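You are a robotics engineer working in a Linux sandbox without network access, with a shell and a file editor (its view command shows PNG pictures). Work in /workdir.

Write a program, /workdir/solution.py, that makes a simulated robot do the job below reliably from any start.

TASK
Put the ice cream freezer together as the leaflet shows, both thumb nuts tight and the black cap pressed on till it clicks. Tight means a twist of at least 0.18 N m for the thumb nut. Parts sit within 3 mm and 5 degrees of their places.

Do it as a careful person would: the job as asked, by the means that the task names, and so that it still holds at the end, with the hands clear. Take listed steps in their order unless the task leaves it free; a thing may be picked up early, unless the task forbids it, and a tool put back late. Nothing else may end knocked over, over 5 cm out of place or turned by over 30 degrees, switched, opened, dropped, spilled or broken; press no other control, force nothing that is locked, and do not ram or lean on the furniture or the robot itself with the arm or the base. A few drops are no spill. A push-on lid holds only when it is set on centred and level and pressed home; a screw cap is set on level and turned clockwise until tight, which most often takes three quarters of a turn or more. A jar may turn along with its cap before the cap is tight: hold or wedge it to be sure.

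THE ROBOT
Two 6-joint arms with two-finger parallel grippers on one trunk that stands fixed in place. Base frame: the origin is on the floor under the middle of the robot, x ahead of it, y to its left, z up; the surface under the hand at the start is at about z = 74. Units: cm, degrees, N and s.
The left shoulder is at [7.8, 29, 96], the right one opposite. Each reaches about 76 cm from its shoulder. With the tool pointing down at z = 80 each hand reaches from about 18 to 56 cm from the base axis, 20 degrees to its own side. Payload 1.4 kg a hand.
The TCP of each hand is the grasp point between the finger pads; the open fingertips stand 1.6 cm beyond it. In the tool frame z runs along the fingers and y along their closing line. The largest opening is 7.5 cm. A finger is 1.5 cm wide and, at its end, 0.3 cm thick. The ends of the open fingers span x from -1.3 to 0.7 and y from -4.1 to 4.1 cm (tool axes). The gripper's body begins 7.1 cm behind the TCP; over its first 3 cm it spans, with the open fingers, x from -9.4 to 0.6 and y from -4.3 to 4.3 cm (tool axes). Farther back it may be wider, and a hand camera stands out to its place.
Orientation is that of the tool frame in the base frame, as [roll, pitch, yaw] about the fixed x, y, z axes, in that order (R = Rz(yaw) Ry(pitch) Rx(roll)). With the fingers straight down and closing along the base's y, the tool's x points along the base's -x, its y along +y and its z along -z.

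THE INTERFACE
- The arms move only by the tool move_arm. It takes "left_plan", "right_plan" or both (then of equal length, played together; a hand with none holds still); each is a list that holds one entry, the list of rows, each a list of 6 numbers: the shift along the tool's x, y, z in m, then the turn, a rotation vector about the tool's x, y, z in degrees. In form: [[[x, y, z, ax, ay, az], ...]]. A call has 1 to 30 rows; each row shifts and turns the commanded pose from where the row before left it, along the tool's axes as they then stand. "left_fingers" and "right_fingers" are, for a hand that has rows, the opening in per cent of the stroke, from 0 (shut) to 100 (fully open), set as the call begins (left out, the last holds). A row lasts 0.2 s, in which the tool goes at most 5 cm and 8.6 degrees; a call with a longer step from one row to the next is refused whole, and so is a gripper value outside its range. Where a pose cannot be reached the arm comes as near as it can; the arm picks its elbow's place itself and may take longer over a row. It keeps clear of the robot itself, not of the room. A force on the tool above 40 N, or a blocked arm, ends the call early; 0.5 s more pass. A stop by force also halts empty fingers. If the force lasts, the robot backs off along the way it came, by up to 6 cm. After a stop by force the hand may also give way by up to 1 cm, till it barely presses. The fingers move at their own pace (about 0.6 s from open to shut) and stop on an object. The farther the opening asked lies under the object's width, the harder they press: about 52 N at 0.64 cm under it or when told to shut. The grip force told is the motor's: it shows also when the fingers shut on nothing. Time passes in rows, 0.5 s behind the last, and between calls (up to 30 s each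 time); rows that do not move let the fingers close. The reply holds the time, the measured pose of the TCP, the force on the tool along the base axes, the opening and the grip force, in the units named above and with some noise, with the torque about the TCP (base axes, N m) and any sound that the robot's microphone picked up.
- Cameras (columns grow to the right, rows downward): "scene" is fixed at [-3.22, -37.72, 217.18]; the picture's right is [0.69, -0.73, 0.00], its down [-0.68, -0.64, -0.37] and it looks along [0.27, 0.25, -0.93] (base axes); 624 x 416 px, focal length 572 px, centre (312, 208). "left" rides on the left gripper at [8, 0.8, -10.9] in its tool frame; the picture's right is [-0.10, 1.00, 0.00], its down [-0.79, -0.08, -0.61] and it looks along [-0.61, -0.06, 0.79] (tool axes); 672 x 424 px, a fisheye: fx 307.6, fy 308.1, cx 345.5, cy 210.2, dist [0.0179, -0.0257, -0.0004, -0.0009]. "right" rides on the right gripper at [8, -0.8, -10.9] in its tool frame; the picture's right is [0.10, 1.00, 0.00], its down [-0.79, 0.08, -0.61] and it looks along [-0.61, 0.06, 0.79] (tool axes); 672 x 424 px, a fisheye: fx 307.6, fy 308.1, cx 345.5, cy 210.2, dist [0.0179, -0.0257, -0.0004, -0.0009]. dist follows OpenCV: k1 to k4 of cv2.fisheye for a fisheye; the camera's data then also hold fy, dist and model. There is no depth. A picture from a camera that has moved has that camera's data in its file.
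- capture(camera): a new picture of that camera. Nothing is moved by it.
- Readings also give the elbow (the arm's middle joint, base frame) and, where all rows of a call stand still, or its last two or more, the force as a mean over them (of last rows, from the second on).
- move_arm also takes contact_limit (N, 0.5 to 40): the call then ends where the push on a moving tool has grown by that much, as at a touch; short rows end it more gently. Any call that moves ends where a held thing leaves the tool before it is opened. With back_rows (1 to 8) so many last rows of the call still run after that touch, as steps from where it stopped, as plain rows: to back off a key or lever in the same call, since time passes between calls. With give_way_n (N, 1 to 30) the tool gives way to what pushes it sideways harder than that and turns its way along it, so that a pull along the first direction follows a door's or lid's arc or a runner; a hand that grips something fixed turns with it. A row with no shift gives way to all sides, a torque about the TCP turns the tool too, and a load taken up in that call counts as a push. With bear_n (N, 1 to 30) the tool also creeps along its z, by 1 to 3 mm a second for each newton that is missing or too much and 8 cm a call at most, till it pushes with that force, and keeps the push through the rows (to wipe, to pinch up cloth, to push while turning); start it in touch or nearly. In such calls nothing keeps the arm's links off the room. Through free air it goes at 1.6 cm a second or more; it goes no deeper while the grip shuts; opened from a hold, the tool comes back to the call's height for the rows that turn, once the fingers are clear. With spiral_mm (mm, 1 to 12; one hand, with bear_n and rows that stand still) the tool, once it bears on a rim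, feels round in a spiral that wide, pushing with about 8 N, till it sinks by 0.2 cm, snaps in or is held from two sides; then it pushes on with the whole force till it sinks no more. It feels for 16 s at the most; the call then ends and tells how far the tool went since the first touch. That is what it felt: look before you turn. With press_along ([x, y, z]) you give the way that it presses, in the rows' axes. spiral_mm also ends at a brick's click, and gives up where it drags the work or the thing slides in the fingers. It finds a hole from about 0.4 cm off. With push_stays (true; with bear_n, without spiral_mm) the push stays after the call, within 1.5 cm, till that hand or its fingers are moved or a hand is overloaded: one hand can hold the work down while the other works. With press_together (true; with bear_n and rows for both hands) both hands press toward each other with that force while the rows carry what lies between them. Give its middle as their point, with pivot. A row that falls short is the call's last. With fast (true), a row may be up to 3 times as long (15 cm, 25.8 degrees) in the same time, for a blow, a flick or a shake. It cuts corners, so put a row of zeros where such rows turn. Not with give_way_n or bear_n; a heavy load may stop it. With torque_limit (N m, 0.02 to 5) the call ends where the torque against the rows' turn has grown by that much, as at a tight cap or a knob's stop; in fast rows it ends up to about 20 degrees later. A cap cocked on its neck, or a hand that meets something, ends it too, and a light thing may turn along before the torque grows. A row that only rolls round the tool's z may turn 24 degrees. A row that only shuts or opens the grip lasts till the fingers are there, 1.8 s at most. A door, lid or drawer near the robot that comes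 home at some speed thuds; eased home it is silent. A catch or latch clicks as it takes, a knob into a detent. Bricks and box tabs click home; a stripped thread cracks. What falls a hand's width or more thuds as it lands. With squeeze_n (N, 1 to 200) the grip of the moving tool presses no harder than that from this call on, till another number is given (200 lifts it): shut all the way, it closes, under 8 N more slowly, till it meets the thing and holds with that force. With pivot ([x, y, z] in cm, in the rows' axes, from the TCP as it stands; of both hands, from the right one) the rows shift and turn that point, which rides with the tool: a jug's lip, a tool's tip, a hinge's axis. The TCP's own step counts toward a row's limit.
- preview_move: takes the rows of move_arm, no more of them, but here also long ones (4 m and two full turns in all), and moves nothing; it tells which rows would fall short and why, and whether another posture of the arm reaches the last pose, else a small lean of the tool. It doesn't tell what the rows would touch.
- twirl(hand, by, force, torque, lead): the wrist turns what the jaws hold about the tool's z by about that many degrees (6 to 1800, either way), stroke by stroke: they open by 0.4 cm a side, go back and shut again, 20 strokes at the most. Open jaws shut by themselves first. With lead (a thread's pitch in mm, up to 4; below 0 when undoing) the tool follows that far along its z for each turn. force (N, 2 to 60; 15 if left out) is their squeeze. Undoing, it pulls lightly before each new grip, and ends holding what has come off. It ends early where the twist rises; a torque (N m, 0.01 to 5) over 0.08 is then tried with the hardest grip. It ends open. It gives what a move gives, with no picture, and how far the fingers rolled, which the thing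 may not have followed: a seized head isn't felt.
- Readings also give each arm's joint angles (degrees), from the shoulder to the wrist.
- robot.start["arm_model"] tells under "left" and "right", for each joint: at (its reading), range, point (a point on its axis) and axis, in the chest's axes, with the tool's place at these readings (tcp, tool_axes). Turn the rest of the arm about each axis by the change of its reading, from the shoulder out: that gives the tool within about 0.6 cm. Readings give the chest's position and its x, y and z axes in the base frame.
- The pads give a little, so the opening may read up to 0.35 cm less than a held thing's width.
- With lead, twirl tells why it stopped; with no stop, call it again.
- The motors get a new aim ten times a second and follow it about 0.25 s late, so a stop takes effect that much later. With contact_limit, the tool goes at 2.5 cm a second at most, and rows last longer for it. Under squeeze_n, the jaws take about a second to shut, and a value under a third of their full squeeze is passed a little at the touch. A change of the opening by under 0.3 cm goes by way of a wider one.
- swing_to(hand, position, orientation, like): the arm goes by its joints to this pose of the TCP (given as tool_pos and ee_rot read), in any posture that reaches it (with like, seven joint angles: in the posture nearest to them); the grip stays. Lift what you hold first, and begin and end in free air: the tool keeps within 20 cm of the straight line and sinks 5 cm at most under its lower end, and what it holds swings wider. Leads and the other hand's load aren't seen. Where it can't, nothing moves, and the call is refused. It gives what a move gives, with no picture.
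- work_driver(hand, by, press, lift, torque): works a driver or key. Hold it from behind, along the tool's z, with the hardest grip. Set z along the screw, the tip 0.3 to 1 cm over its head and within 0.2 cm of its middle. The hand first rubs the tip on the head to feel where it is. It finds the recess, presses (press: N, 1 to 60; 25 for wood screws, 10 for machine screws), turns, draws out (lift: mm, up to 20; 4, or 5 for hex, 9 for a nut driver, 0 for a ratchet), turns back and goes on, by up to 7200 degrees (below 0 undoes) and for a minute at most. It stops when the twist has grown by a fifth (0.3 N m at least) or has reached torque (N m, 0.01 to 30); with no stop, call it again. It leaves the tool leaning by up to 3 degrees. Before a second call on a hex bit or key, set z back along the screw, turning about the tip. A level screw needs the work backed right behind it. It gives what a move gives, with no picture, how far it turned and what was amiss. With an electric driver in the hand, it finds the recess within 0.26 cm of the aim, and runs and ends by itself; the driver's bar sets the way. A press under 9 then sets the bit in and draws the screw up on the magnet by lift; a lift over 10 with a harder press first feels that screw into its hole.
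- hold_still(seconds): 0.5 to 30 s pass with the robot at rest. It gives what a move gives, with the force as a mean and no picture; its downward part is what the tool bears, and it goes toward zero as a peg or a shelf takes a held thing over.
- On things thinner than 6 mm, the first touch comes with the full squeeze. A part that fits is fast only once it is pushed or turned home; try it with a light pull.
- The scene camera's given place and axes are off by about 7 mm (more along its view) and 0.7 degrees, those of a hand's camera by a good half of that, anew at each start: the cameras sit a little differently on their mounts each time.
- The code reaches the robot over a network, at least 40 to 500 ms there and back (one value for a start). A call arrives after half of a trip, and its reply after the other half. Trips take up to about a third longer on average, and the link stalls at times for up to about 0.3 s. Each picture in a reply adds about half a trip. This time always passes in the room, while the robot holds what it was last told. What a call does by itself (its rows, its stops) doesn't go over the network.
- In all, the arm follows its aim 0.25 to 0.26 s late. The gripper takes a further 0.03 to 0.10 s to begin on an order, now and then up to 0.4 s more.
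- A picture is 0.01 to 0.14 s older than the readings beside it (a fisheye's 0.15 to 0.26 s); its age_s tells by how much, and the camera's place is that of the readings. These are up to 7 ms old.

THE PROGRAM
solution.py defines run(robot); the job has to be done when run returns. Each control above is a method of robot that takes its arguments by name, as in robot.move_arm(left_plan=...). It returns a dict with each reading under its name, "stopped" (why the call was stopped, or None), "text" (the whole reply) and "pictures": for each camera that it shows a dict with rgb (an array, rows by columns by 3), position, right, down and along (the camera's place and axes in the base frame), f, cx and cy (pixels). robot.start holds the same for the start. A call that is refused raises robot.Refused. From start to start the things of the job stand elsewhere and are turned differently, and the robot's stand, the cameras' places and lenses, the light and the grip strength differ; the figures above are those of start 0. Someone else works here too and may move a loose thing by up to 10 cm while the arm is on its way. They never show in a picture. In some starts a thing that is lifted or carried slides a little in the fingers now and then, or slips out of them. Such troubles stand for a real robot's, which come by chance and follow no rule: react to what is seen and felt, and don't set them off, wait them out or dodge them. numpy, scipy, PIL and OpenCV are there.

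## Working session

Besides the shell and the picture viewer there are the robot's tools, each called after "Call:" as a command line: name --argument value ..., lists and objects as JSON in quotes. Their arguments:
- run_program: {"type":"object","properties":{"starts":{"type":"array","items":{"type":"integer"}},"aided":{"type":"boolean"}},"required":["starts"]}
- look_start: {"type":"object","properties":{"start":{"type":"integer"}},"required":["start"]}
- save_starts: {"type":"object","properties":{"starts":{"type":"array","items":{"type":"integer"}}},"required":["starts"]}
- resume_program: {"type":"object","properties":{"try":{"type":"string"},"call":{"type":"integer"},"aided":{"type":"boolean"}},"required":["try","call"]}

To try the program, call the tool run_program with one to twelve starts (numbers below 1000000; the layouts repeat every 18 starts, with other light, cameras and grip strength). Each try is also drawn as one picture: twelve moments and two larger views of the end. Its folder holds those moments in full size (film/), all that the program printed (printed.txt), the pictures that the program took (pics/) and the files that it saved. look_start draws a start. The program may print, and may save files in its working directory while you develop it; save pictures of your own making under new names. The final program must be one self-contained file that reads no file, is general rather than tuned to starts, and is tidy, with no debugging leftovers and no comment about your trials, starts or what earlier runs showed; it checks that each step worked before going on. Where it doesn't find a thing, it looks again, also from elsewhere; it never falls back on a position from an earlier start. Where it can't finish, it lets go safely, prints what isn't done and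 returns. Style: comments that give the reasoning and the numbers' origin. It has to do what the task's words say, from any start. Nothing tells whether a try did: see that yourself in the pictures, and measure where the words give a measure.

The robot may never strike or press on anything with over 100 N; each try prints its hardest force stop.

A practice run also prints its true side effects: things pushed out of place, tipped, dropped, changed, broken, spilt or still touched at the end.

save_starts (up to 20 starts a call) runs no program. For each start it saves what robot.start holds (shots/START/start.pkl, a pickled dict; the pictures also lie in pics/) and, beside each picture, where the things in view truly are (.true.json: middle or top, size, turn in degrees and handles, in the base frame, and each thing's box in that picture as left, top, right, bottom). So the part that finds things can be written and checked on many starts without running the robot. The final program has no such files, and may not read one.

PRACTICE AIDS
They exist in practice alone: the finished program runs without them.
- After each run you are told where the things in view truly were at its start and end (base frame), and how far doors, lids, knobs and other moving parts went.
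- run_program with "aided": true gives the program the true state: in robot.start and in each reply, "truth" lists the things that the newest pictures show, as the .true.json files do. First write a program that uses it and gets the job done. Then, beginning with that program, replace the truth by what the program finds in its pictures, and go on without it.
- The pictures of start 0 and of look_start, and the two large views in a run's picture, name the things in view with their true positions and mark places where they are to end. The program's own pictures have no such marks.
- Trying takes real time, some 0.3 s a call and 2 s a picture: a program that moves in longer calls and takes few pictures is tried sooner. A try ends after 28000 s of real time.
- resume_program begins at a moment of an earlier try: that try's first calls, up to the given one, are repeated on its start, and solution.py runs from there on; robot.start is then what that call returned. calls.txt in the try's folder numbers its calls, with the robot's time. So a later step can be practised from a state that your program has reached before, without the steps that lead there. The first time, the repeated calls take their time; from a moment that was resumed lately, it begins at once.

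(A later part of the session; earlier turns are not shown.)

```bash
cd /workdir && ls -la . src runs v | head -120 && cat src/geom.py
```

```text
.:
total 88
drwxr-xr-x  8 agent agent  4096 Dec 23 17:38 .
drwxr-xr-x 22 root  root   4096 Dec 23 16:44 ..
-rw-r--r--  1 agent agent   414 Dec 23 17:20 crop.py
-rw-r--r--  1 agent agent  1990 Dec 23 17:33 dev.py
-rw-r--r--  1 agent agent  1268 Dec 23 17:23 kin0.py
-rw-r--r--  1 agent agent   633 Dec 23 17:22 mont.py
drwxr-xr-x  2 agent agent  4096 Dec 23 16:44 pics
-rw-r--r--  1 agent agent  1111 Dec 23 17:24 reach.py
drwxr-xr-x  5 agent agent  4096 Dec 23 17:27 runs
-rw-r--r--  1 agent agent  1001 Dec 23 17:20 sheet.py
drwxr-xr-x 19 agent agent  4096 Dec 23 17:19 shots
-rw-r--r--  1 agent agent 10520 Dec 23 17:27 solution.py
drwxr-xr-x  2 agent agent  4096 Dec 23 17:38 src
drwxr-xr-x  3 agent agent  4096 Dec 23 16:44 start0
-rw-r--r--  1 agent agent  1787 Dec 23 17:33 t1.py
-rw-r--r--  1 agent agent  1857 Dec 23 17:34 t2.py
-rw-r--r--  1 agent agent  1369 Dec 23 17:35 t3.py
-rw-r--r--  1 agent agent   877 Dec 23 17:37 t4.py
-rw-r--r--  1 agent agent  1316 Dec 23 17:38 t5.py
drwxr-xr-x  2 agent agent  4096 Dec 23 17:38 v

runs:
total 20
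drwxr-xr-x 5 agent agent 4096 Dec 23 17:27 .
drwxr-xr-x 8 agent agent 4096 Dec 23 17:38 ..
drwxr-xr-x 3 agent agent 4096 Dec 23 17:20 002_start1
drwxr-xr-x 4 agent agent 4096 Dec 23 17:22 003_start0
drwxr-xr-x 4 agent agent 4096 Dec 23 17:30 004_start2

src:
total 48
drwxr-xr-x 2 agent agent  4096 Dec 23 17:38 .
drwxr-xr-x 8 agent agent  4096 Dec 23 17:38 ..
-rw-r--r-- 1 agent agent  2439 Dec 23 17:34 ba.py
-rw-r--r-- 1 agent agent  3171 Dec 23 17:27 e1.py
-rw-r--r-- 1 agent agent  1426 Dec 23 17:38 errfit.py
-rw-r--r-- 1 agent agent  2141 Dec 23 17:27 exp_base.py
-rw-r--r-- 1 agent agent  5208 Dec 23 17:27 geom.py
-rw-r--r-- 1 agent agent  3827 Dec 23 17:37 shapes0.py
-rw-r--r-- 1 agent agent 10000 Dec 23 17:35 vis0.py

v:
total 11296
drwxr-xr-x 2 agent agent    4096 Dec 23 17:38 .
drwxr-xr-x 8 agent agent    4096 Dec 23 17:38 ..
-rw-r--r-- 1 agent agent   40924 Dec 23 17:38 D4.pkl
-rw-r--r-- 1 agent agent 1716224 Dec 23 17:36 a.png
-rw-r--r-- 1 agent agent  611832 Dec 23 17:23 a1.png
-rw-r--r-- 1 agent agent  654447 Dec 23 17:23 a2.png
-rw-r--r-- 1 agent agent  902991 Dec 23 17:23 b.png
-rw-r--r-- 1 agent agent 1096850 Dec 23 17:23 c.png
-rw-r--r-- 1 agent agent 2316077 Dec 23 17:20 sheet0.png
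-rw-r--r-- 1 agent agent 2246025 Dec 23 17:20 sheet1.png
-rw-r--r-- 1 agent agent 1960489 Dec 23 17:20 sheet2.png
import numpy as np
import cv2
from scipy.spatial.transform import Rotation

X, Y, Z = np.eye(3)


def unit(v):
    return v / np.maximum(np.linalg.norm(v, axis=-1, keepdims=True), 1e-12)


def rot(vector):
    """Rotation matrix of a rotation vector in degrees."""
    return cv2.Rodrigues(np.radians(np.asarray(vector, float)))[0]


def rotvec(R):
    return Rotation.from_matrix(R[:3, :3]).as_rotvec(degrees=True)


def pose(p=(0, 0, 0), R=None):
    T = np.eye(4)
    T[:3, 3] = p
    if R is not None:
        T[:3, :3] = R
    return T


def inv(T):
    return pose(-T[:3, :3].T @ T[:3, 3], T[:3, :3].T)


def apply(T, points):
    return np.asarray(points, float) @ T[:3, :3].T + T[:3, 3]


def shifted(T, by):
    return pose(by) @ T


def turned(T, vector, about):
    R = rot(vector)
    return pose(about - R @ about, R) @ T


def upright(p, yaw=0.0):
    return pose(p, rot(Z * yaw))


def yaw_of(T):
    return np.degrees(np.arctan2(T[1, 0], T[0, 0]))


def tilt_of(T):
    return np.degrees(np.arccos(np.clip(T[2, 2], -1, 1)))


def wrap(angle, period=360.0):
    return (angle + period / 2) % period - period / 2


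def heading(yaw):
    return np.array([np.cos(np.radians(yaw)), np.sin(np.radians(yaw)), 0.0])


def between(A, B, t):
    """The pose a share t of the way from A to B."""
    return pose(A[:3, 3] + t * (B[:3, 3] - A[:3, 3]), A[:3, :3] @ rot(t * rotvec(inv(A) @ B)))


def gap(A, B):
    """Distance (cm) and angle (degrees) between two poses."""
    return np.linalg.norm(A[:3, 3] - B[:3, 3]), np.linalg.norm(rotvec(inv(A) @ B))


def hand_down(yaw=0.0, lean=0.0, roll=0.0):
    """Tool axes with the fingers down and the camera behind them as seen along yaw; then the
    fingers lean forward by lean, and the hand rolls about them by roll."""
    return rot(Z * yaw) @ np.diag([-1.0, 1, -1]) @ rot(-Y * lean) @ rot(Z * roll)


class Chain:
    """Kinematics of one arm, from the robot's own arm model. Joint angles are in degrees."""

    def __init__(self, model, chest):
        used = [0, 1, 3, 4, 5, 6]  # the third entry of the model is no joint on this arm
        self.used = used
        self.points = np.array(model['point'])[used] + chest
        self.axes = unit(np.array(model['axis'])[used])
        self.at = np.array(model['at'])[used]
        self.tool = pose(np.array(model['tcp']) + chest, Rotation.from_matrix(np.array(model['tool_axes']).T).as_matrix())
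        self.low, self.high = np.array(model['range'])[used].T
        # Restate the model in the posture with the upper arm upright and the fingers down.
        rest = np.array([0.0, 0, 90, 90, 90, 0])
        self.tool, self.points, self.axes = self.links(rest)
        self.axes, self.at = np.round(self.axes), rest
        self.tool[:3, :3] = np.round(self.tool[:3, :3])
        self.base = self.points[0]
        self.points[:, 1] = self.tool[1, 3] = self.base[1]
        self.wrist = apply(inv(self.tool), [self.points[5, 0], self.base[1], self.points[4, 2]])

    def links(self, q):
        """Tool pose, and a point and the direction of each joint's axis."""
        M, points, axes = np.eye(4), [], []
        for p, a, angle in zip(self.points, self.axes, q - self.at):
            points.append(apply(M, p))
            axes.append(M[:3, :3] @ a)
            M = M @ turned(np.eye(4), a * angle, p)
        return M @ self.tool, np.array(points), np.array(axes)

    def forward(self, q):
        return self.links(q)[0]

    def jacobian(self, q):
        """Tool shift (cm) and turn (rad), in base axes, for one radian of each joint."""
        T, points, axes = self.links(q)
        return np.vstack([np.cross(axes, T[:3, 3] - points).T, axes.T])

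    def inverse(self, T):
        """Joint angles (elbow up) for a tool pose, or None beyond the arm's length."""
        W = apply(T, self.wrist) - self.base
        swing = np.degrees(np.arctan2(W[1], W[0]))
        pitch, side, roll = Rotation.from_matrix(rot(-Z * swing) @ T[:3, :3] @ self.tool[:3, :3].T).as_euler('YXZ', degrees=True)
        shoulder, elbow, knuckle, cross = (self.points[[1, 2, 3, 4]] - self.base)[:, [0, 2]]
        drop = knuckle[1] - cross[1]
        aim = np.array([np.hypot(W[0], W[1]) + drop * np.sin(np.radians(pitch)), W[2] + drop * np.cos(np.radians(pitch))]) - shoulder
        upper, fore, d = np.linalg.norm(elbow - shoulder), np.linalg.norm(knuckle - elbow), np.linalg.norm(aim)
        if not abs(upper - fore) < d < upper + fore:
            return None
        q2 = np.degrees(np.arctan2(*aim) - np.arccos((upper**2 + d**2 - fore**2) / (2 * upper * d)))
        bend = np.degrees(np.arccos((d**2 - upper**2 - fore**2) / (2 * upper * fore)) - np.arctan2(*(knuckle - elbow)))
        turns = [swing * self.axes[0, 2], q2, bend, pitch - q2 - bend, side * self.axes[4, 0], roll * self.axes[5, 2]]
        return self.at + turns

    def slack(self, T):
        """How many degrees the pose keeps from the nearest joint limit (below 0: out of reach)."""
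        q = self.inverse(T)
        if q is None:
            return -90.0
        # The elbow is straight at 14 degrees; near that the arm cannot be steered outward.
        return min(np.min(q - self.low), np.min(self.high - q), (q[2] - 22) / 2)
```

```bash
cd /workdir && cat src/vis0.py src/exp_base.py
```

```text
from scipy.spatial import ConvexHull


def lathe(profile, sides=24, phase=0.0, at=(0, 0, 0)):
    """A turned piece. profile: (radius, height, material of the band that starts here), going
    out along the bottom, up the outside and in along the top."""
    ring = np.array([heading(phase + 360 * i / sides) for i in range(sides)])
    points = np.vstack([r * ring + h * Z for r, h, _ in profile]) + at
    faces, paints = [], []
    for j, (r, _, paint) in enumerate(profile[:-1]):
        for i in range(sides):
            a, b = j * sides + i, j * sides + (i + 1) % sides
            for face, wide in (((a, b, b + sides), r), ((a, b + sides, a + sides), profile[j + 1][0])):
                if wide > 0:
                    faces.append(face)
                    paints.append(paint)
    return points, np.array(faces), paints


def solid(points, paint):
    """The convex piece round these points."""
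    points = np.asarray(points, float)
    hull = ConvexHull(points)
    faces = hull.simplices
    a, b, c = points[faces].transpose(1, 0, 2)
    inward = np.sum(np.cross(b - a, c - a) * hull.equations[:, :3], axis=1) < 0
    faces[inward] = faces[inward, ::-1]
    return points, faces, [paint] * len(faces)


def block(xs, ys, zs, paint):
    return solid([(x, y, z) for x in xs for y in ys for z in zs], paint)


def placed(piece, T):
    return apply(T, piece[0]), piece[1], piece[2]


class Mesh:
    """A thing's surface as triangles, with the edges that a picture can show."""

    def __init__(self, *pieces):
        starts = np.cumsum([0] + [len(p[0]) for p in pieces])
        self.points = np.vstack([p[0] for p in pieces])
        self.faces = np.vstack([p[1] + s for p, s in zip(pieces, starts)])
        self.paints = np.array([paint for p in pieces for paint in p[2]])
        a, b, c = self.points[self.faces].transpose(1, 0, 2)
        self.normals = unit(np.cross(b - a, c - a))
        owner = {(f[i], f[(i + 1) % 3]): n for n, f in enumerate(self.faces.tolist()) for i in range(3)}
        edges = np.array([(u, v, n, owner.get((v, u), n)) for (u, v), n in owner.items() if u < v or (v, u) not in owner])
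        bend = np.sum(self.normals[edges[:, 2]] * self.normals[edges[:, 3]], axis=1)
        border = self.paints[edges[:, 2]] != self.paints[edges[:, 3]]
        keep = (bend < 0.9995) | border
        self.ends, self.sides = edges[keep, :2], edges[keep, 2:]
        # Bends under 35 degrees are shaded smoothly and show only as outlines.
        self.border, self.crease = border[keep], bend[keep] < 0.82


class View:
    """A picture with its lens. Points are given in the camera's axes (right, down, along)."""

    def __init__(self, picture):
        self.rgb = picture['rgb']
        self.size = np.array(self.rgb.shape[1::-1])
        axes = np.array([picture['right'], picture['down'], picture['along']]).T
        self.pose = pose(picture['position'], Rotation.from_matrix(axes).as_matrix())
        self.focal = np.array([picture['f'], picture.get('fy', picture['f'])])
        self.centre = np.array([picture['cx'], picture['cy']])
        self.bend = picture.get('dist')
        self.maps = {}
        self.tone = cv2.GaussianBlur(self.rgb.astype(np.float32), (0, 0), 0.7)
        self.free = np.ones(self.rgb.shape[:2], np.uint8)
        if self.bend is not None:
            v, u = np.indices(self.free.shape)
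            self.free[np.hypot(u - self.centre[0], v - self.centre[1]) > 328] = 0  # the fisheye's black corners

    def spread(self, angle):
        return angle * (1 + sum(k * angle ** (2 * i + 2) for i, k in enumerate(self.bend)))

    def project(self, P):
        if self.bend is None:
            return P[..., :2] / np.maximum(P[..., 2:], 1e-3) * self.focal + self.centre
        r = np.maximum(np.linalg.norm(P[..., :2], axis=-1, keepdims=True), 1e-9)
        return P[..., :2] / r * self.spread(np.minimum(np.arctan2(r, P[..., 2:]), 1.45)) * self.focal + self.centre

    def rays(self, pixels):
        u = (np.asarray(pixels, float) - self.centre) / self.focal
        if self.bend is None:
            return unit(np.concatenate([u, np.ones_like(u[..., :1])], axis=-1))
        r = np.maximum(np.linalg.norm(u, axis=-1, keepdims=True), 1e-9)
        angles = np.linspace(0, 1.45, 300)
        angle = np.interp(r, self.spread(angles), angles)
        return np.concatenate([u / r * np.sin(angle), np.cos(angle)], axis=-1)

    def usable(self, pixels):
        u = np.round(pixels).astype(int)
        inside = np.all((u >= 2) & (u < self.size - 2), axis=-1)
        u = np.clip(u, 0, self.size - 1)
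        return inside & (self.free[u[..., 1], u[..., 0]] > 0)


def sample(image, pixels):
    flat = pixels.reshape(len(pixels), -1, 2).astype(np.float32)
    values = cv2.remap(image, flat[..., 0], flat[..., 1], cv2.INTER_LINEAR, borderMode=cv2.BORDER_REPLICATE)
    return values.reshape(pixels.shape[:-1] + image.shape[2:])


def first_hit(rays, bodies):
    """Distance along each ray from the camera to the nearest of the bodies (mesh, pose in the camera)."""
    depth = np.full(len(rays), np.inf)
    rays = rays.astype(np.float32)
    for mesh, T in bodies:
        a, b, c = apply(T, mesh.points)[mesh.faces].astype(np.float32).transpose(1, 0, 2)
        n = np.cross(b - a, c - a)
        height = np.sum(n * a, axis=1)
        a, b, c, n, height = (v[height < 0] for v in (a, b, c, n, height))
        inside = (rays @ np.cross(a, b).T <= 0) & (rays @ np.cross(b, c).T <= 0) & (rays @ np.cross(c, a).T <= 0)
        i, j = np.nonzero(inside)
        np.minimum.at(depth, i, height[j] / np.minimum(np.sum(rays[i] * n[j], axis=1), -1e-12))
    return depth


class Outline:
    """Points along those edges of a mesh that a view shows, with the mesh at T in the camera."""

    def __init__(self, view, mesh, T, others=(), spacing=3.0):
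        P = apply(T, mesh.points)
        facing = np.sum((mesh.normals @ T[:3, :3].T) * P[mesh.faces[:, 0]], axis=1) < 0
        one, two = facing[mesh.sides].T
        shown = np.nonzero((one != two) | ((one | two) & (mesh.border | mesh.crease)))[0]
        a, b = view.project(P[mesh.ends[shown].T])
        length = np.minimum(np.linalg.norm(b - a, axis=1), 400) + 1e-6
        run = np.cumsum(length)
        marks = np.arange(spacing / 2, run[-1], spacing)
        k = np.searchsorted(run, marks)
        share, edge = ((run[k] - marks) / length[k])[:, None], shown[k]
        u, v = mesh.ends[edge].T
        Q = P[u] * share + P[v] * (1 - share)
        pixels = view.project(Q)
        along = unit(view.project(Q + 0.01 * unit(P[v] - P[u])) - pixels)
        keep = np.nonzero(view.usable(pixels))[0]
        distance = np.linalg.norm(Q[keep], axis=1)
        keep = keep[first_hit(unit(Q[keep]), [(mesh, T), *others]) > distance - 0.12]
        self.edge, self.share = edge[keep], share[keep]
        self.points = (mesh.points[u] * share + mesh.points[v] * (1 - share))[keep]
        self.pixels, self.normals = pixels[keep], along[keep] @ [[0, 1], [-1, 0]]
        self.strong = ((one != two) | mesh.border)[self.edge]

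    def match(self, view, reach):
        """For each point the offset (px, along its normal) of the edge that the picture shows
        within reach, and a weight that is 0 where it shows none."""
        if not len(self.pixels):
            return np.zeros(0), np.zeros(0)
        steps = np.arange(-reach - 1.5, reach + 1.51, 0.5)
        across = self.pixels[:, None] + steps[None, :, None] * self.normals[:, None]
        along = self.normals[:, None] @ [[0, 1], [-1, 0]]
        tone = sum(sample(view.tone, across + s * along) for s in (-1.2, 0, 1.2)) / 3
        slope = np.linalg.norm(tone[:, 2:] - tone[:, :-2], axis=2) * view.usable(across[:, 1:-1])
        left, mid, right, steps = slope[:, :-2], slope[:, 1:-1], slope[:, 2:], steps[2:-2]
        contrast = mid / (tone[:, 2:-2].mean(axis=2) + 25)
        merit = (mid >= left) * (mid > right) * (left > 0) * (right > 0) * np.sqrt(np.minimum(contrast, 0.25)) * np.exp(-(steps / reach) ** 2)
        i, j = np.arange(len(merit)), merit.argmax(axis=1)
        left, mid, right = left[i, j], mid[i, j], right[i, j]
        offset = steps[j] + 0.25 * np.clip((left - right) / np.minimum(left + right - 2 * mid, -1e-6), -1, 1)
        return offset, (merit[i, j] > 0) * np.clip((contrast[i, j] - 0.02) / 0.08, 0, 1)


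def edge_maps(view, spread):
    """For eight directions, how clearly an edge across that direction lies within spread px."""
    if spread not in view.maps:
        gx, gy = (cv2.Sobel(view.tone, cv2.CV_32F, a, 1 - a, scale=0.125) for a in (1, 0))
        xx, xy, yy = ((a * b).sum(axis=2) for a, b in ((gx, gx), (gx, gy), (gy, gy)))
        contrast = np.sqrt(xx + yy) / (view.tone.mean(axis=2) + 25)
        ridge = contrast > 0.9 * cv2.blur(contrast, (5, 5)) + 0.008  # soft shadows have no ridge
        strength = np.clip((contrast - 0.02) / 0.08, 0, 1) * ridge * view.free
        angle = np.arctan2(2 * xy, xx - yy)
        disc = cv2.getStructuringElement(cv2.MORPH_ELLIPSE, (2 * spread + 1,) * 2)
        maps = [strength * np.clip(3.5 * np.cos(angle - k * np.pi / 4) - 2.4, 0, 1) for k in range(8)]
        view.maps[spread] = np.array([cv2.GaussianBlur(cv2.dilate(m.astype(np.float32), disc), (0, 0), 0.4 + 0.6 * spread) for m in maps])
    return view.maps[spread]


def best_shift(view, outline, reach, spread):
    """The shift (px) within reach that lays the outline best on the picture's edges, and its score."""
    maps, steps = edge_maps(view, spread), np.arange(-reach, reach + 1, max(1, spread))
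    shifts = np.stack(np.meshgrid(steps, steps), axis=-1).reshape(-1, 2)
    some = slice(None, None, 1 + len(outline.pixels) // 300)
    kind = np.round(np.arctan2(outline.normals[some, 1], outline.normals[some, 0]) * 8 / np.pi).astype(int) % 8
    at = np.clip(np.round(outline.pixels[some]).astype(int) + shifts[:, None], 0, view.size - 1)
    scores = maps[kind, at[..., 1], at[..., 0]].mean(axis=1)
    return shifts[scores.argmax()], scores.max()
import pickle,time
np.set_printoptions(precision=2,suppress=True,linewidth=170)
LOG=[]
def rpose(r,h): return pose(r[h+'_tool_pos'],Rotation.from_euler('xyz',r[h+'_ee_rot'],degrees=True).as_matrix())
class A0:
    def __init__(s,robot,h):
        s.r=robot;s.h=h;s.last=robot.start
        s.ch=Chain(robot.start['arm_model'][h],np.array([0,0,96.])) if 'arm_model' in robot.start else None
        s.cmd=rpose(robot.start,h)
    def log(s,kind,r,**k):
        if 'time' in r: s.last=r
        LOG.append(dict(kind=kind,h=s.h,cmd=s.cmd.copy(),r=r,last=s.last,**k));return r
    def swing(s,T):
        r=s.r.swing_to(hand=s.h,position=list(T[:3,3]),orientation=list(Rotation.from_matrix(T[:3,:3]).as_euler('xyz',degrees=True)))
        s.cmd=T.copy();return s.log('swing',r)
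    def rows(s,path):
        rows=[]
        for T in path:
            D=inv(s.cmd)@T;rows.append([float(v) for v in list(D[:3,3]/100)+list(rotvec(D))]);s.cmd=T.copy()
        return rows
    def play(s,path,**kw):
        for i in range(0,len(path),30):
            r=s.r.move_arm(**{s.h+'_plan':[s.rows(path[i:i+30])]},**kw);s.log('move',r,kw=kw)
            bad=[k for k in r if 'reach' in k or 'short' in k]
            if bad or r['stopped']: print('!!',r['stopped'],[(k,r[k]) for k in bad])
        return r
    def line(s,T,step=3,still=1,**kw):
        d,a=gap(s.cmd,T);n=int(max(1,np.ceil(d/step),np.ceil(a/7)))
        path=[between(s.cmd,T,(i+1)/n) for i in range(n)]+[T]*still
        m=min(s.ch.slack(P) for P in path)
        if m<0: print('UNREACH',m,T[:3,3]);return None
        return s.play(path,**kw)
    def cap(s,c=None,**k):
        return s.log('cap',s.r.capture(camera=c or s.h),**k)
    def show(s,t=''):
        M=rpose(s.last,s.h)
        print(t,s.h,'t',s.last['time'],'cmd',s.cmd[:3,3],'err',M[:3,3]-s.cmd[:3,3],rotvec(M@inv(s.cmd)),'F',s.last[s.h+'_contact_force'],s.last[s.h+'_ft_torque'],'w',s.last[s.h+'_gripper_width'],s.last[s.h+'_gripper_force'])
    def az(s,p): return np.degrees(np.arctan2(p[1]-s.ch.base[1],p[0]-s.ch.base[0]))
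def truth(r):
    T={}
    for t in r['truth']: T.setdefault(t['name'],[]).append(t)
    return T
```

```bash
cd /workdir && cat src/ba.py src/shapes0.py src/errfit.py dev.py crop.py mont.py sheet.py src/e1.py
```

```text
def dpose(x): return pose(x[:3],rot(x[3:]))
def bundle(items,build,shape,sig,poses,psig,reaches,strong=False,verbose=True):
    """items: dicts view, key (pose key), fn(x6)->T_cam_obj, arg for build, others. shape: dict; sig: dict of free names"""
    names=list(sig);s0=np.array([shape[n] for n in names],float);s=s0.copy();keys=list(poses);ns=len(names)
    x=np.concatenate([s]+[poses[k] for k in keys]);x0=np.concatenate([s0]+[np.zeros(6) for k in keys])
    W0=np.concatenate([[1/sig[n]**2 for n in names]]+[1/np.array(psig)**2]*len(keys))
    for reach in reaches:
        cache={}
        def meshes(arg):
            if arg not in cache:
                sh=dict(shape,**dict(zip(names,x[:ns])));m=build(sh,arg)
                cache[arg]=(m,[(build(dict(sh,**{n:sh[n]+1e-3}),arg).points-m.points)/1e-3 for n in names])
            return cache[arg]
        data=[]
        for it in items:
            m,dP=meshes(it.get('arg'));o=ns+6*keys.index(it['key']);xp=x[o:o+6];T=it['fn'](xp);v=it['view']
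            ol=Outline(v,m,T,it.get('others',()),2.5);off,w=ol.match(v,reach)
            if strong: w=w*ol.strong
            it['ol']=ol;it['off']=off;it['w']=w;it['T']=T
            if not len(w): continue
            u,vv=m.ends[ol.edge].T
            J=np.zeros((len(w),len(x)))
            for i,d in enumerate(dP):
                dp=d[u]*ol.share+d[vv]*(1-ol.share)
                J[:,i]=np.sum((v.project(apply(T,ol.points+dp*1e-3))-ol.pixels)*ol.normals,1)/1e-3
            for i in range(6):
                J[:,o+i]=np.sum((v.project(apply(it['fn'](xp+np.eye(6)[i]*1e-3),ol.points))-ol.pixels)*ol.normals,1)/1e-3
            data.append((J,off,w))
        J,off,w=[np.concatenate(a) for a in zip(*data)]
        dx=np.zeros(len(x))
        for k in range(6):
            r=off-J@dx;c=max(0.5,reach/4);ww=w/(1+(r/c)**2)/max(1,c)**2
            H=J.T@(J*ww[:,None])+np.diag(W0);dx=np.linalg.solve(H,J.T@(ww*off)-W0*(x-x0))
        x=x+dx
    if verbose: print('median |r|',np.median(np.abs(r[w>0.5])),'n',len(r));sd=np.sqrt(np.diag(np.linalg.inv(H)));print(', '.join(f'{n}={x[i]:.3f}({sd[i]:.3f})' for i,n in enumerate(names)))
    shape.update(zip(names,x[:ns]))
    for i,k in enumerate(keys): poses[k]=x[ns+6*i:ns+6*i+6]
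def nominal_mount(h):
    s=1 if h=='left' else -1
    return pose([8,0.79*s,-10.94],Rotation.from_matrix([[-0.0976*s,-0.7867,-0.6096],[0.9952,-0.0773*s,-0.0596*s],[0,-0.6124,0.7905]]).as_matrix())
FING=dict(xf=0.65,zt=1.3,g0=0,t0=0.27,b0=-0.58,zk=-1.38,gk=0.08,tk=0.75,bk=-2.9,zs=-5.4,gs=0.3,ts=2.42,bs=-6.0)
def fingers(w,s=FING):
    ps=[]
    for sg in (-1,1):
        def ring(z,g,t,xb,tb): return [(s['xf'],sg*(w/2+g),z),(s['xf'],sg*(w/2+t),z),(xb,sg*(w/2+g),z),(xb,sg*(w/2+tb),z)]
        a=ring(s['zt'],s['g0'],s['t0'],s['b0'],s['t0']);b=ring(s['zk'],s['gk'],s['tk'],s['bk'],s['tk']-.1);c=ring(s['zs'],s['gs'],s['ts'],s['bs'],1.);d=ring(-7.2,s['gs'],s['ts'],-8,1.)
        ps+=[solid(a+b,'dark'),solid(b+c+d,'dark')]
    ps.append(block((-9,0.9),(-6,6),(-11,-6.6),'dark'))
    return Mesh(*ps)
def mask_hand(v,Tc,w):
    m=fingers(w);P=apply(Tc,m.points);im=np.zeros_like(v.free)
    for f in m.faces:
        a,b,c=P[f];t=np.linspace(0,1,6)[:,None]
        cv2.fillPoly(im,[np.round(v.project(np.vstack([a+(b-a)*t,b+(c-b)*t,c+(a-c)*t]))).astype(np.int32)],1)
    v.free[cv2.dilate(im,np.ones((7,7),np.uint8))>0]=0
def pail(s,arg=None):
    N=s['N'];R=lambda z:s['rb']+(s['rt']-s['rb'])*z/s['h']
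    def band(a,b): return [(R(a),a,'hoop'),(R(a)+s['bt'],a,'hoop'),(R(b)+s['bt'],b,'hoop'),(R(b),b,'green')]
    ps=[lathe([(0,0,'green'),(s['rb'],0,'green'),*band(s['a0'],s['a1']),*band(s['b0'],s['b1']),(s['rt'],s['h'],'green'),(s['ri'],s['h'],'green'),(s['rf'],s['zf'],'wood'),(0,s['zf'],'wood')],N,s['ph'])]
    ps.append(lathe([(s['so'],s['zf'],'iron'),(s['so2'],s['sh'],'iron'),(s['si'],s['sh'],'iron'),(s['si2'],s['zf'],'iron')],32))
    for a in (0,180):
        T=upright((0,0,0),a)
        ps.append(placed(solid([(x,y*s['ew'],z) for y in (-1,1) for x,z in [(s['ei'],s['ez']),(s['eo'],s['ez']),(s['eo'],s['ez2']),(s['ei2'],s['ez3'])]],'iron'),T))
        ps.append(placed(lathe([(s['sr'],s['ez'],'steel'),(s['sr'],s['st']-.1,'steel'),(s['sr']-.08,s['st'],'steel'),(0,s['st'],'steel')],12,at=(s['sx'],0,0)),T))
    return Mesh(*ps)
PAIL=dict(N=14,ph=0,rb=7.2,rt=8.6,h=13,ri=7.8,rf=6.5,zf=1.0,bt=0.06,a0=1.6,a1=2.4,b0=10.2,b1=11.0,so=5,so2=5,si=4.5,si2=4.1,sh=2,ei=8.2,eo=11.3,ew=1.4,ez=14,ez2=13.2,ei2=8.2,ez3=10,sr=.25,sx=10,st=15.9)
def hand_views(run,h=None):
    out=[]
    for i,l in enumerate(pickle.load(open(f'/workdir/runs/{run}/log.pkl','rb'))):
        if l['kind']=='cap' and (h is None or l['h']==h) and l['h'] in l['r']['pictures']:
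            v=View(l['r']['pictures'][l['h']]);v.h=l['h'];v.tool=rpose(l['last'],v.h);v.w=l['last'][v.h+'_gripper_width'];v.truth=truth(l['r']);v.l=l;v.i=i
            out.append(v)
    return out
def coarse(v,mesh,T,reach=36,spread=2):
    ol=Outline(v,mesh,T)
    if len(ol.pixels)<10: return T,0
    sh,sc=best_shift(v,ol,reach,spread);c=ol.pixels.mean(0);a,b=v.rays(c),v.rays(c+sh)
    return pose(R=rot(np.degrees(np.cross(a,b))))@T,sc
def item(v,T,key,poses,**k):
    poses[key]=np.zeros(6)
    return dict(view=v,key=key,fn=lambda x:T@dpose(x),**k)
def tpose(t): return upright([*t['centre'][:2],t['foot_top_z'][0]],t['yaw'])
PAIL.update(N=16,ph=0,rb=7.55,rt=8.6,h=12.89,ri=7.69,rf=6.77,zf=1.17,bt=0.01,a0=1.66,a1=2.63,b0=9.72,b1=10.67,so=4.97,so2=4.97,si=4.11,si2=4.11,sh=2.11,ei=8.3,ew=1.3,ez=14.19,ez2=13.41,ei2=8.27,ez3=9.35,sr=.23,sx=10,st=15.9)
FING.update(xf=.655,zt=1.25,zk=-1.42)
def fit6(v,mesh,T,reaches=(8,6,4,3,2,2),psig=[1]*3+[3]*3,**k):
    poses={};it=item(v,T,0,poses);bundle([it],lambda s,a:mesh,{},{},poses,psig,reaches,verbose=False,**k)
    return T@dpose(poses[0]),it
def mount_from(V):
    h=V[0].h;M=nominal_mount(h);poses={0:np.zeros(6)};items=[]
    for v in V:
        import copy;u=copy.copy(v);u.free=v.free.copy();u.free[285:]=0
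        items.append(dict(view=u,key=0,arg=v.w,fn=lambda x:inv(pose(M[:3,3]+x[:3],rot(x[3:])@M[:3,:3]))))
    bundle(items,lambda s,w:fingers(w),{},{},poses,[.35]*3+[.3]*3,[14,10,8,6,4,3,2,2],strong=True,verbose=False)
    x=poses[0];print('mount',h,x);return pose(M[:3,3]+x[:3],rot(x[3:])@M[:3,:3])
from scipy.optimize import least_squares
def collect(run,start,Tp):
    d=pickle.load(open(f'shots/{start%18}/start.pkl','rb'));mesh=pail(PAIL);D={}
    for h in ['left','right']:
        V=hand_views(run,h)
        if not V: continue
        M=mount_from([v for v in V if v.w>1][::3]);ch=Chain(d['arm_model'][h],np.array([0,0,96.]));D[h]=dict(M=M,ch=ch,obs=[])
        for i,v in enumerate(V):
            if 'freezer pail' not in v.truth: continue
            mask_hand(v,inv(M),v.w)
            T,sc=coarse(v,mesh,inv(v.pose)@Tp);T,sc=coarse(v,mesh,T,6,2)
            if len(Outline(v,mesh,T).pixels)<300: continue
            T,it=fit6(v,mesh,T,(10,8,6,4,3,2,2))
            if np.mean(it['w']*(abs(it['off'])<1))<0.7: continue
            ol=it['ol'];J=np.array([np.sum((v.project(apply(T@dpose(np.eye(6)[k]*1e-3),ol.points))-v.project(apply(T,ol.points)))*ol.normals,1)/1e-3 for k in range(6)]).T
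            H=J.T@(J*it['w'][:,None])/0.3**2*30/len(J)
            D[h]['obs'].append(dict(T=T,C=np.linalg.inv(H),q=ch.inverse(v.tool),c=ch.inverse(v.l['cmd']),F=np.r_[v.l['last'][h+'_contact_force'],v.l['last'][h+'_ft_torque']],i=i))
    return D
def gravity(ch,q):
    T,P,A=ch.links(q)
    ms=[(1.5,(P[1]+P[2])/2,1),(1.0,(P[2]+P[3])/2,2),(0.45,(P[3]+P[4])/2,3),(0.35,P[5],4),(0.75,apply(T,[-3.5,0,-9.5]),5)]
    return np.array([sum(A[j]@np.cross((c-P[j])/100,[0,0,-9.81*m]) for m,c,k in ms if k>=j) for j in range(6)])
import pickle,json,glob,os,sys,time
def src(*names):
    return '\n'.join(open(f'/workdir/src/{n}.py').read() for n in names)
def draw(view,items,k=3,box=None,color=(0,255,255),pad=25,im=None):
    import cv2,numpy as np
    if im is None: im=cv2.resize(view.rgb[:,:,::-1],None,fx=k,fy=k,interpolation=cv2.INTER_CUBIC)
    allp=[]
    for px in items:
        allp.append(px)
        for p in px: cv2.circle(im,tuple(np.round(((p+.5)*k-.5)*4).astype(int)),3,color,-1,cv2.LINE_AA,2)
    if box=='auto':
        P=np.vstack(allp)
        if len(P)==0: return im
        box=[*np.maximum(P.min(0)-pad,0),*(P.max(0)+pad)]
    if box is not None:
        b=(np.array(box)*k).astype(int); im=im[b[1]:b[3],b[0]:b[2]]
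    return im
def tile(ims,out,cols,size=None,labels=None):
    import cv2,numpy as np
    if size: ims=[cv2.resize(i,None,fx=min(size[0]/i.shape[1],size[1]/i.shape[0]),fy=min(size[0]/i.shape[1],size[1]/i.shape[0]),interpolation=cv2.INTER_AREA) for i in ims]
    H=max(i.shape[0] for i in ims);W=max(i.shape[1] for i in ims)
    ims=[np.pad(i,((0,H-i.shape[0]),(0,W-i.shape[1]),(0,0))) for i in ims]
    if labels:
        for i,l in zip(ims,labels): cv2.putText(i,str(l),(3,14),0,0.45,(0,0,0),3);cv2.putText(i,str(l),(3,14),0,0.45,(255,255,255),1)
    while len(ims)%cols: ims.append(np.zeros_like(ims[0]))
    cv2.imwrite(out,np.vstack([np.hstack(ims[i:i+cols]) for i in range(0,len(ims),cols)]))
def grid(view_rgb,box,k):
    import cv2,numpy as np
    x0,y0,x1,y1=box
    im=cv2.resize(np.ascontiguousarray(view_rgb[y0:y1,x0:x1,::-1]),None,fx=k,fy=k,interpolation=cv2.INTER_CUBIC)
    im=(255*(im/255.)**0.6).astype(np.uint8)
    for x in range((x0//20+1)*20,x1,20):
        for y in range((y0//20+1)*20,y1,20): cv2.drawMarker(im,(int((x-x0+.5)*k),int((y-y0+.5)*k)),(0,255,255),0,5,1)
        cv2.putText(im,str(x),(int((x-x0)*k)-12,12),0,0.4,(0,255,255),1)
    for y in range((y0//20+1)*20,y1,20): cv2.putText(im,str(y),(0,int((y-y0)*k)+6),0,0.4,(0,255,255),1)
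    return im
import sys,cv2,pickle,numpy as np
def load(f):
    if ':' in f:
        s,c=f.split(':'); return pickle.load(open(f'shots/{s}/start.pkl','rb'))['pictures'][c]['rgb'][:,:,::-1].copy()
    return cv2.imread(f)
if __name__=='__main__':
    f,x0,y0,x1,y1,k,out=sys.argv[1:8]
    im=load(f)[int(y0):int(y1),int(x0):int(x1)]
    cv2.imwrite(out,cv2.resize(im,None,fx=float(k),fy=float(k),interpolation=cv2.INTER_CUBIC))
import sys,cv2,numpy as np,os,glob
# mont.py out cols scale files...
out,cols,k=sys.argv[1],int(sys.argv[2]),float(sys.argv[3])
ims=[]
for f in sys.argv[4:]:
    im=cv2.imread(f); im=cv2.resize(im,None,fx=k,fy=k,interpolation=cv2.INTER_AREA if k<1 else cv2.INTER_CUBIC)
    cv2.putText(im,os.path.basename(f)[:-4],(3,14),0,0.5,(0,255,255),1); ims.append(im)
H=max(i.shape[0] for i in ims);W=max(i.shape[1] for i in ims)
ims=[np.pad(i,((0,H-i.shape[0]),(0,W-i.shape[1]),(0,0))) for i in ims]
while len(ims)%cols: ims.append(np.zeros_like(ims[0]))
cv2.imwrite(out,np.vstack([np.hstack(ims[i:i+cols]) for i in range(0,len(ims),cols)]))
import pickle,numpy as np,cv2,json,os
S=[s for s in range(18) if os.path.exists(f'shots/{s}/start.pkl')]
ims=[]
for s in S:
    d=pickle.load(open(f'shots/{s}/start.pkl','rb'))
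    p=d['pictures']['scene']
    im=p['rgb'][:,:,::-1].copy()
    cv2.putText(im,str(s),(5,25),0,1,(0,255,255),2)
    ims.append(im)
    print(s,p['position'],p['along'],p['f'],im.shape,d['left_tool_pos'],d['right_tool_pos'],d['chest position'], d['pictures']['left']['f'],d['pictures']['left']['cx'],d['pictures']['left']['dist'])
    T={}
    for c in ['scene','left','right']:
        for t in json.load(open(f'shots/{s}/pics/000_{c}.true.json'))['things']:
            T[(t['name'],tuple(t['centre']))]=t
    for k in sorted(T): t=T[k]; print('    ',t['name'],t['centre'],t['size'],t['yaw'],t['tilt'],t['foot_top_z'], t.get('handles',''))
while len(ims)%6: ims.append(np.zeros_like(ims[0]))
for i in range(0,len(ims),6):
    cv2.imwrite(f'v/sheet{i//6}.png',np.vstack([np.hstack(ims[i+j*2:i+j*2+2]) for j in range(3)]))
def run(robot):
    T=truth(robot.start);C={k:np.array(v[0]['centre']) for k,v in T.items()}
    L=A0(robot,'left');R=A0(robot,'right')
    try:
        r=robot.preview_move(left_plan=[[[0,0,0.01,0,0,0]]]);print(r['text'])
        P=C['freezer pail']
        def view(A,tgt,dist,yaw,lean,roll=0,ray=-0.35):
            Rr=hand_down(yaw,lean,roll);a=np.array([ray,0,np.sqrt(1-ray*ray)])
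            cam=np.array(tgt)-Rr@a*dist
            return pose(cam-Rr@np.array([8,0.8 if A.h=='left' else -0.8,-10.9]),Rr)
        TL=view(L,[P[0],P[1],85],25,L.az(P),15);print(L.ch.slack(TL),TL[:3,3])
        r=L.swing(TL);print(r['text']);L.show('swing')
        TR=view(R,[P[0],P[1],85],30,R.az(P),35);print(R.ch.slack(TR),TR[:3,3])
        R.swing(TR);R.show('swing')
        for t in [1,3]:
            r=robot.hold_still(seconds=t);L.log('hold',r);R.log('hold',r);L.show();R.show()
        q0=[L.ch.inverse(TL),R.ch.inverse(TR)]
        seq=list(np.arange(0,2.01,.25))+list(np.arange(1.75,-2.01,-.25))+list(np.arange(-1.75,2.01,.25))+[0,0,1,-1,3,0,-3,0]
        for i,d in enumerate(seq):
            sg=np.array([1,-1,1,1,1,1])
            r=robot.move_arm(left_plan=[L.rows([L.ch.forward(q0[0]+d*sg)]*2)],right_plan=[R.rows([R.ch.forward(q0[1]+d*sg)]*2)])
            L.log('id',r);R.log('id',r)
            print(d,'|',L.ch.inverse(rpose(r,'left'))-q0[0],R.ch.inverse(rpose(r,'right'))-q0[1])
            if i%4==0: L.cap();R.cap()
        R.line(pose([30,-35,100],hand_down(0,15)))
        for yaw,lean,roll,dist in [(0,5,0,21),(0,25,0,20),(0,45,0,22),(35,25,0,21),(-35,25,0,21),(0,20,70,21),(0,20,-70,21),(0,15,0,28)]:
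            V=view(L,[P[0],P[1],87],dist,L.az(P)+yaw,lean,roll)
            if V[2,3]<93: V[2,3]=93
            if L.line(V): L.show();L.cap()
        for w in [60,30,12,0,100]:
            L.play([L.cmd]*4,left_fingers=w);L.show();L.cap(w=w)
        for name,z,views in [('cream canister',85,[(20,0),(20,25)]),('dasher',88,[(20,0),(18,20),(18,40)]),('canister lid',75,[(17,0),(16,25)])]:
            Q=C[name]
            L.line(shifted(L.cmd,[0,0,max(0,96-L.cmd[2,3])]))
            L.line(pose([Q[0]-3,Q[1],96],hand_down(L.az(Q),25)))
            for dist,lean in views:
                V=view(L,[Q[0],Q[1],z],dist,L.az(Q),lean)
                if L.line(V): L.show(name);L.cap()
        L.line(pose([Q[0]-3,Q[1],96],hand_down(L.az(Q),25)))
        for name,z,views in [('bridge',76,[(20,0,0),(20,25,0),(18,5,80)]),('crank',75,[(18,0,0),(18,25,0),(18,5,80),(18,5,-80)]),('thumb nut',75,[(16,0,0),(16,25,0)]),('crank cap',75,[(16,0,0),(16,25,0)])]:
            Q=C[name]
            R.line(shifted(R.cmd,[0,0,max(0,90-R.cmd[2,3])]))
            R.line(pose([Q[0]-3,Q[1]-2,90],hand_down(R.az(Q),15)))
            for dist,lean,roll in views:
                V=view(R,[Q[0],Q[1],z],dist,R.az(Q),lean,roll,ray=-0.5)
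                V[2,3]=max(V[2,3],82 if name!='thumb nut' and name!='crank cap' else 79)
                if R.line(V): R.show(name);R.cap()
        R.line(shifted(R.cmd,[0,0,8]))
        for w in [60,30,12,0,100]:
            R.play([R.cmd]*4,right_fingers=w);R.show();R.cap(w=w)
    finally:
        pickle.dump(LOG,open('log.pkl','wb'))
```

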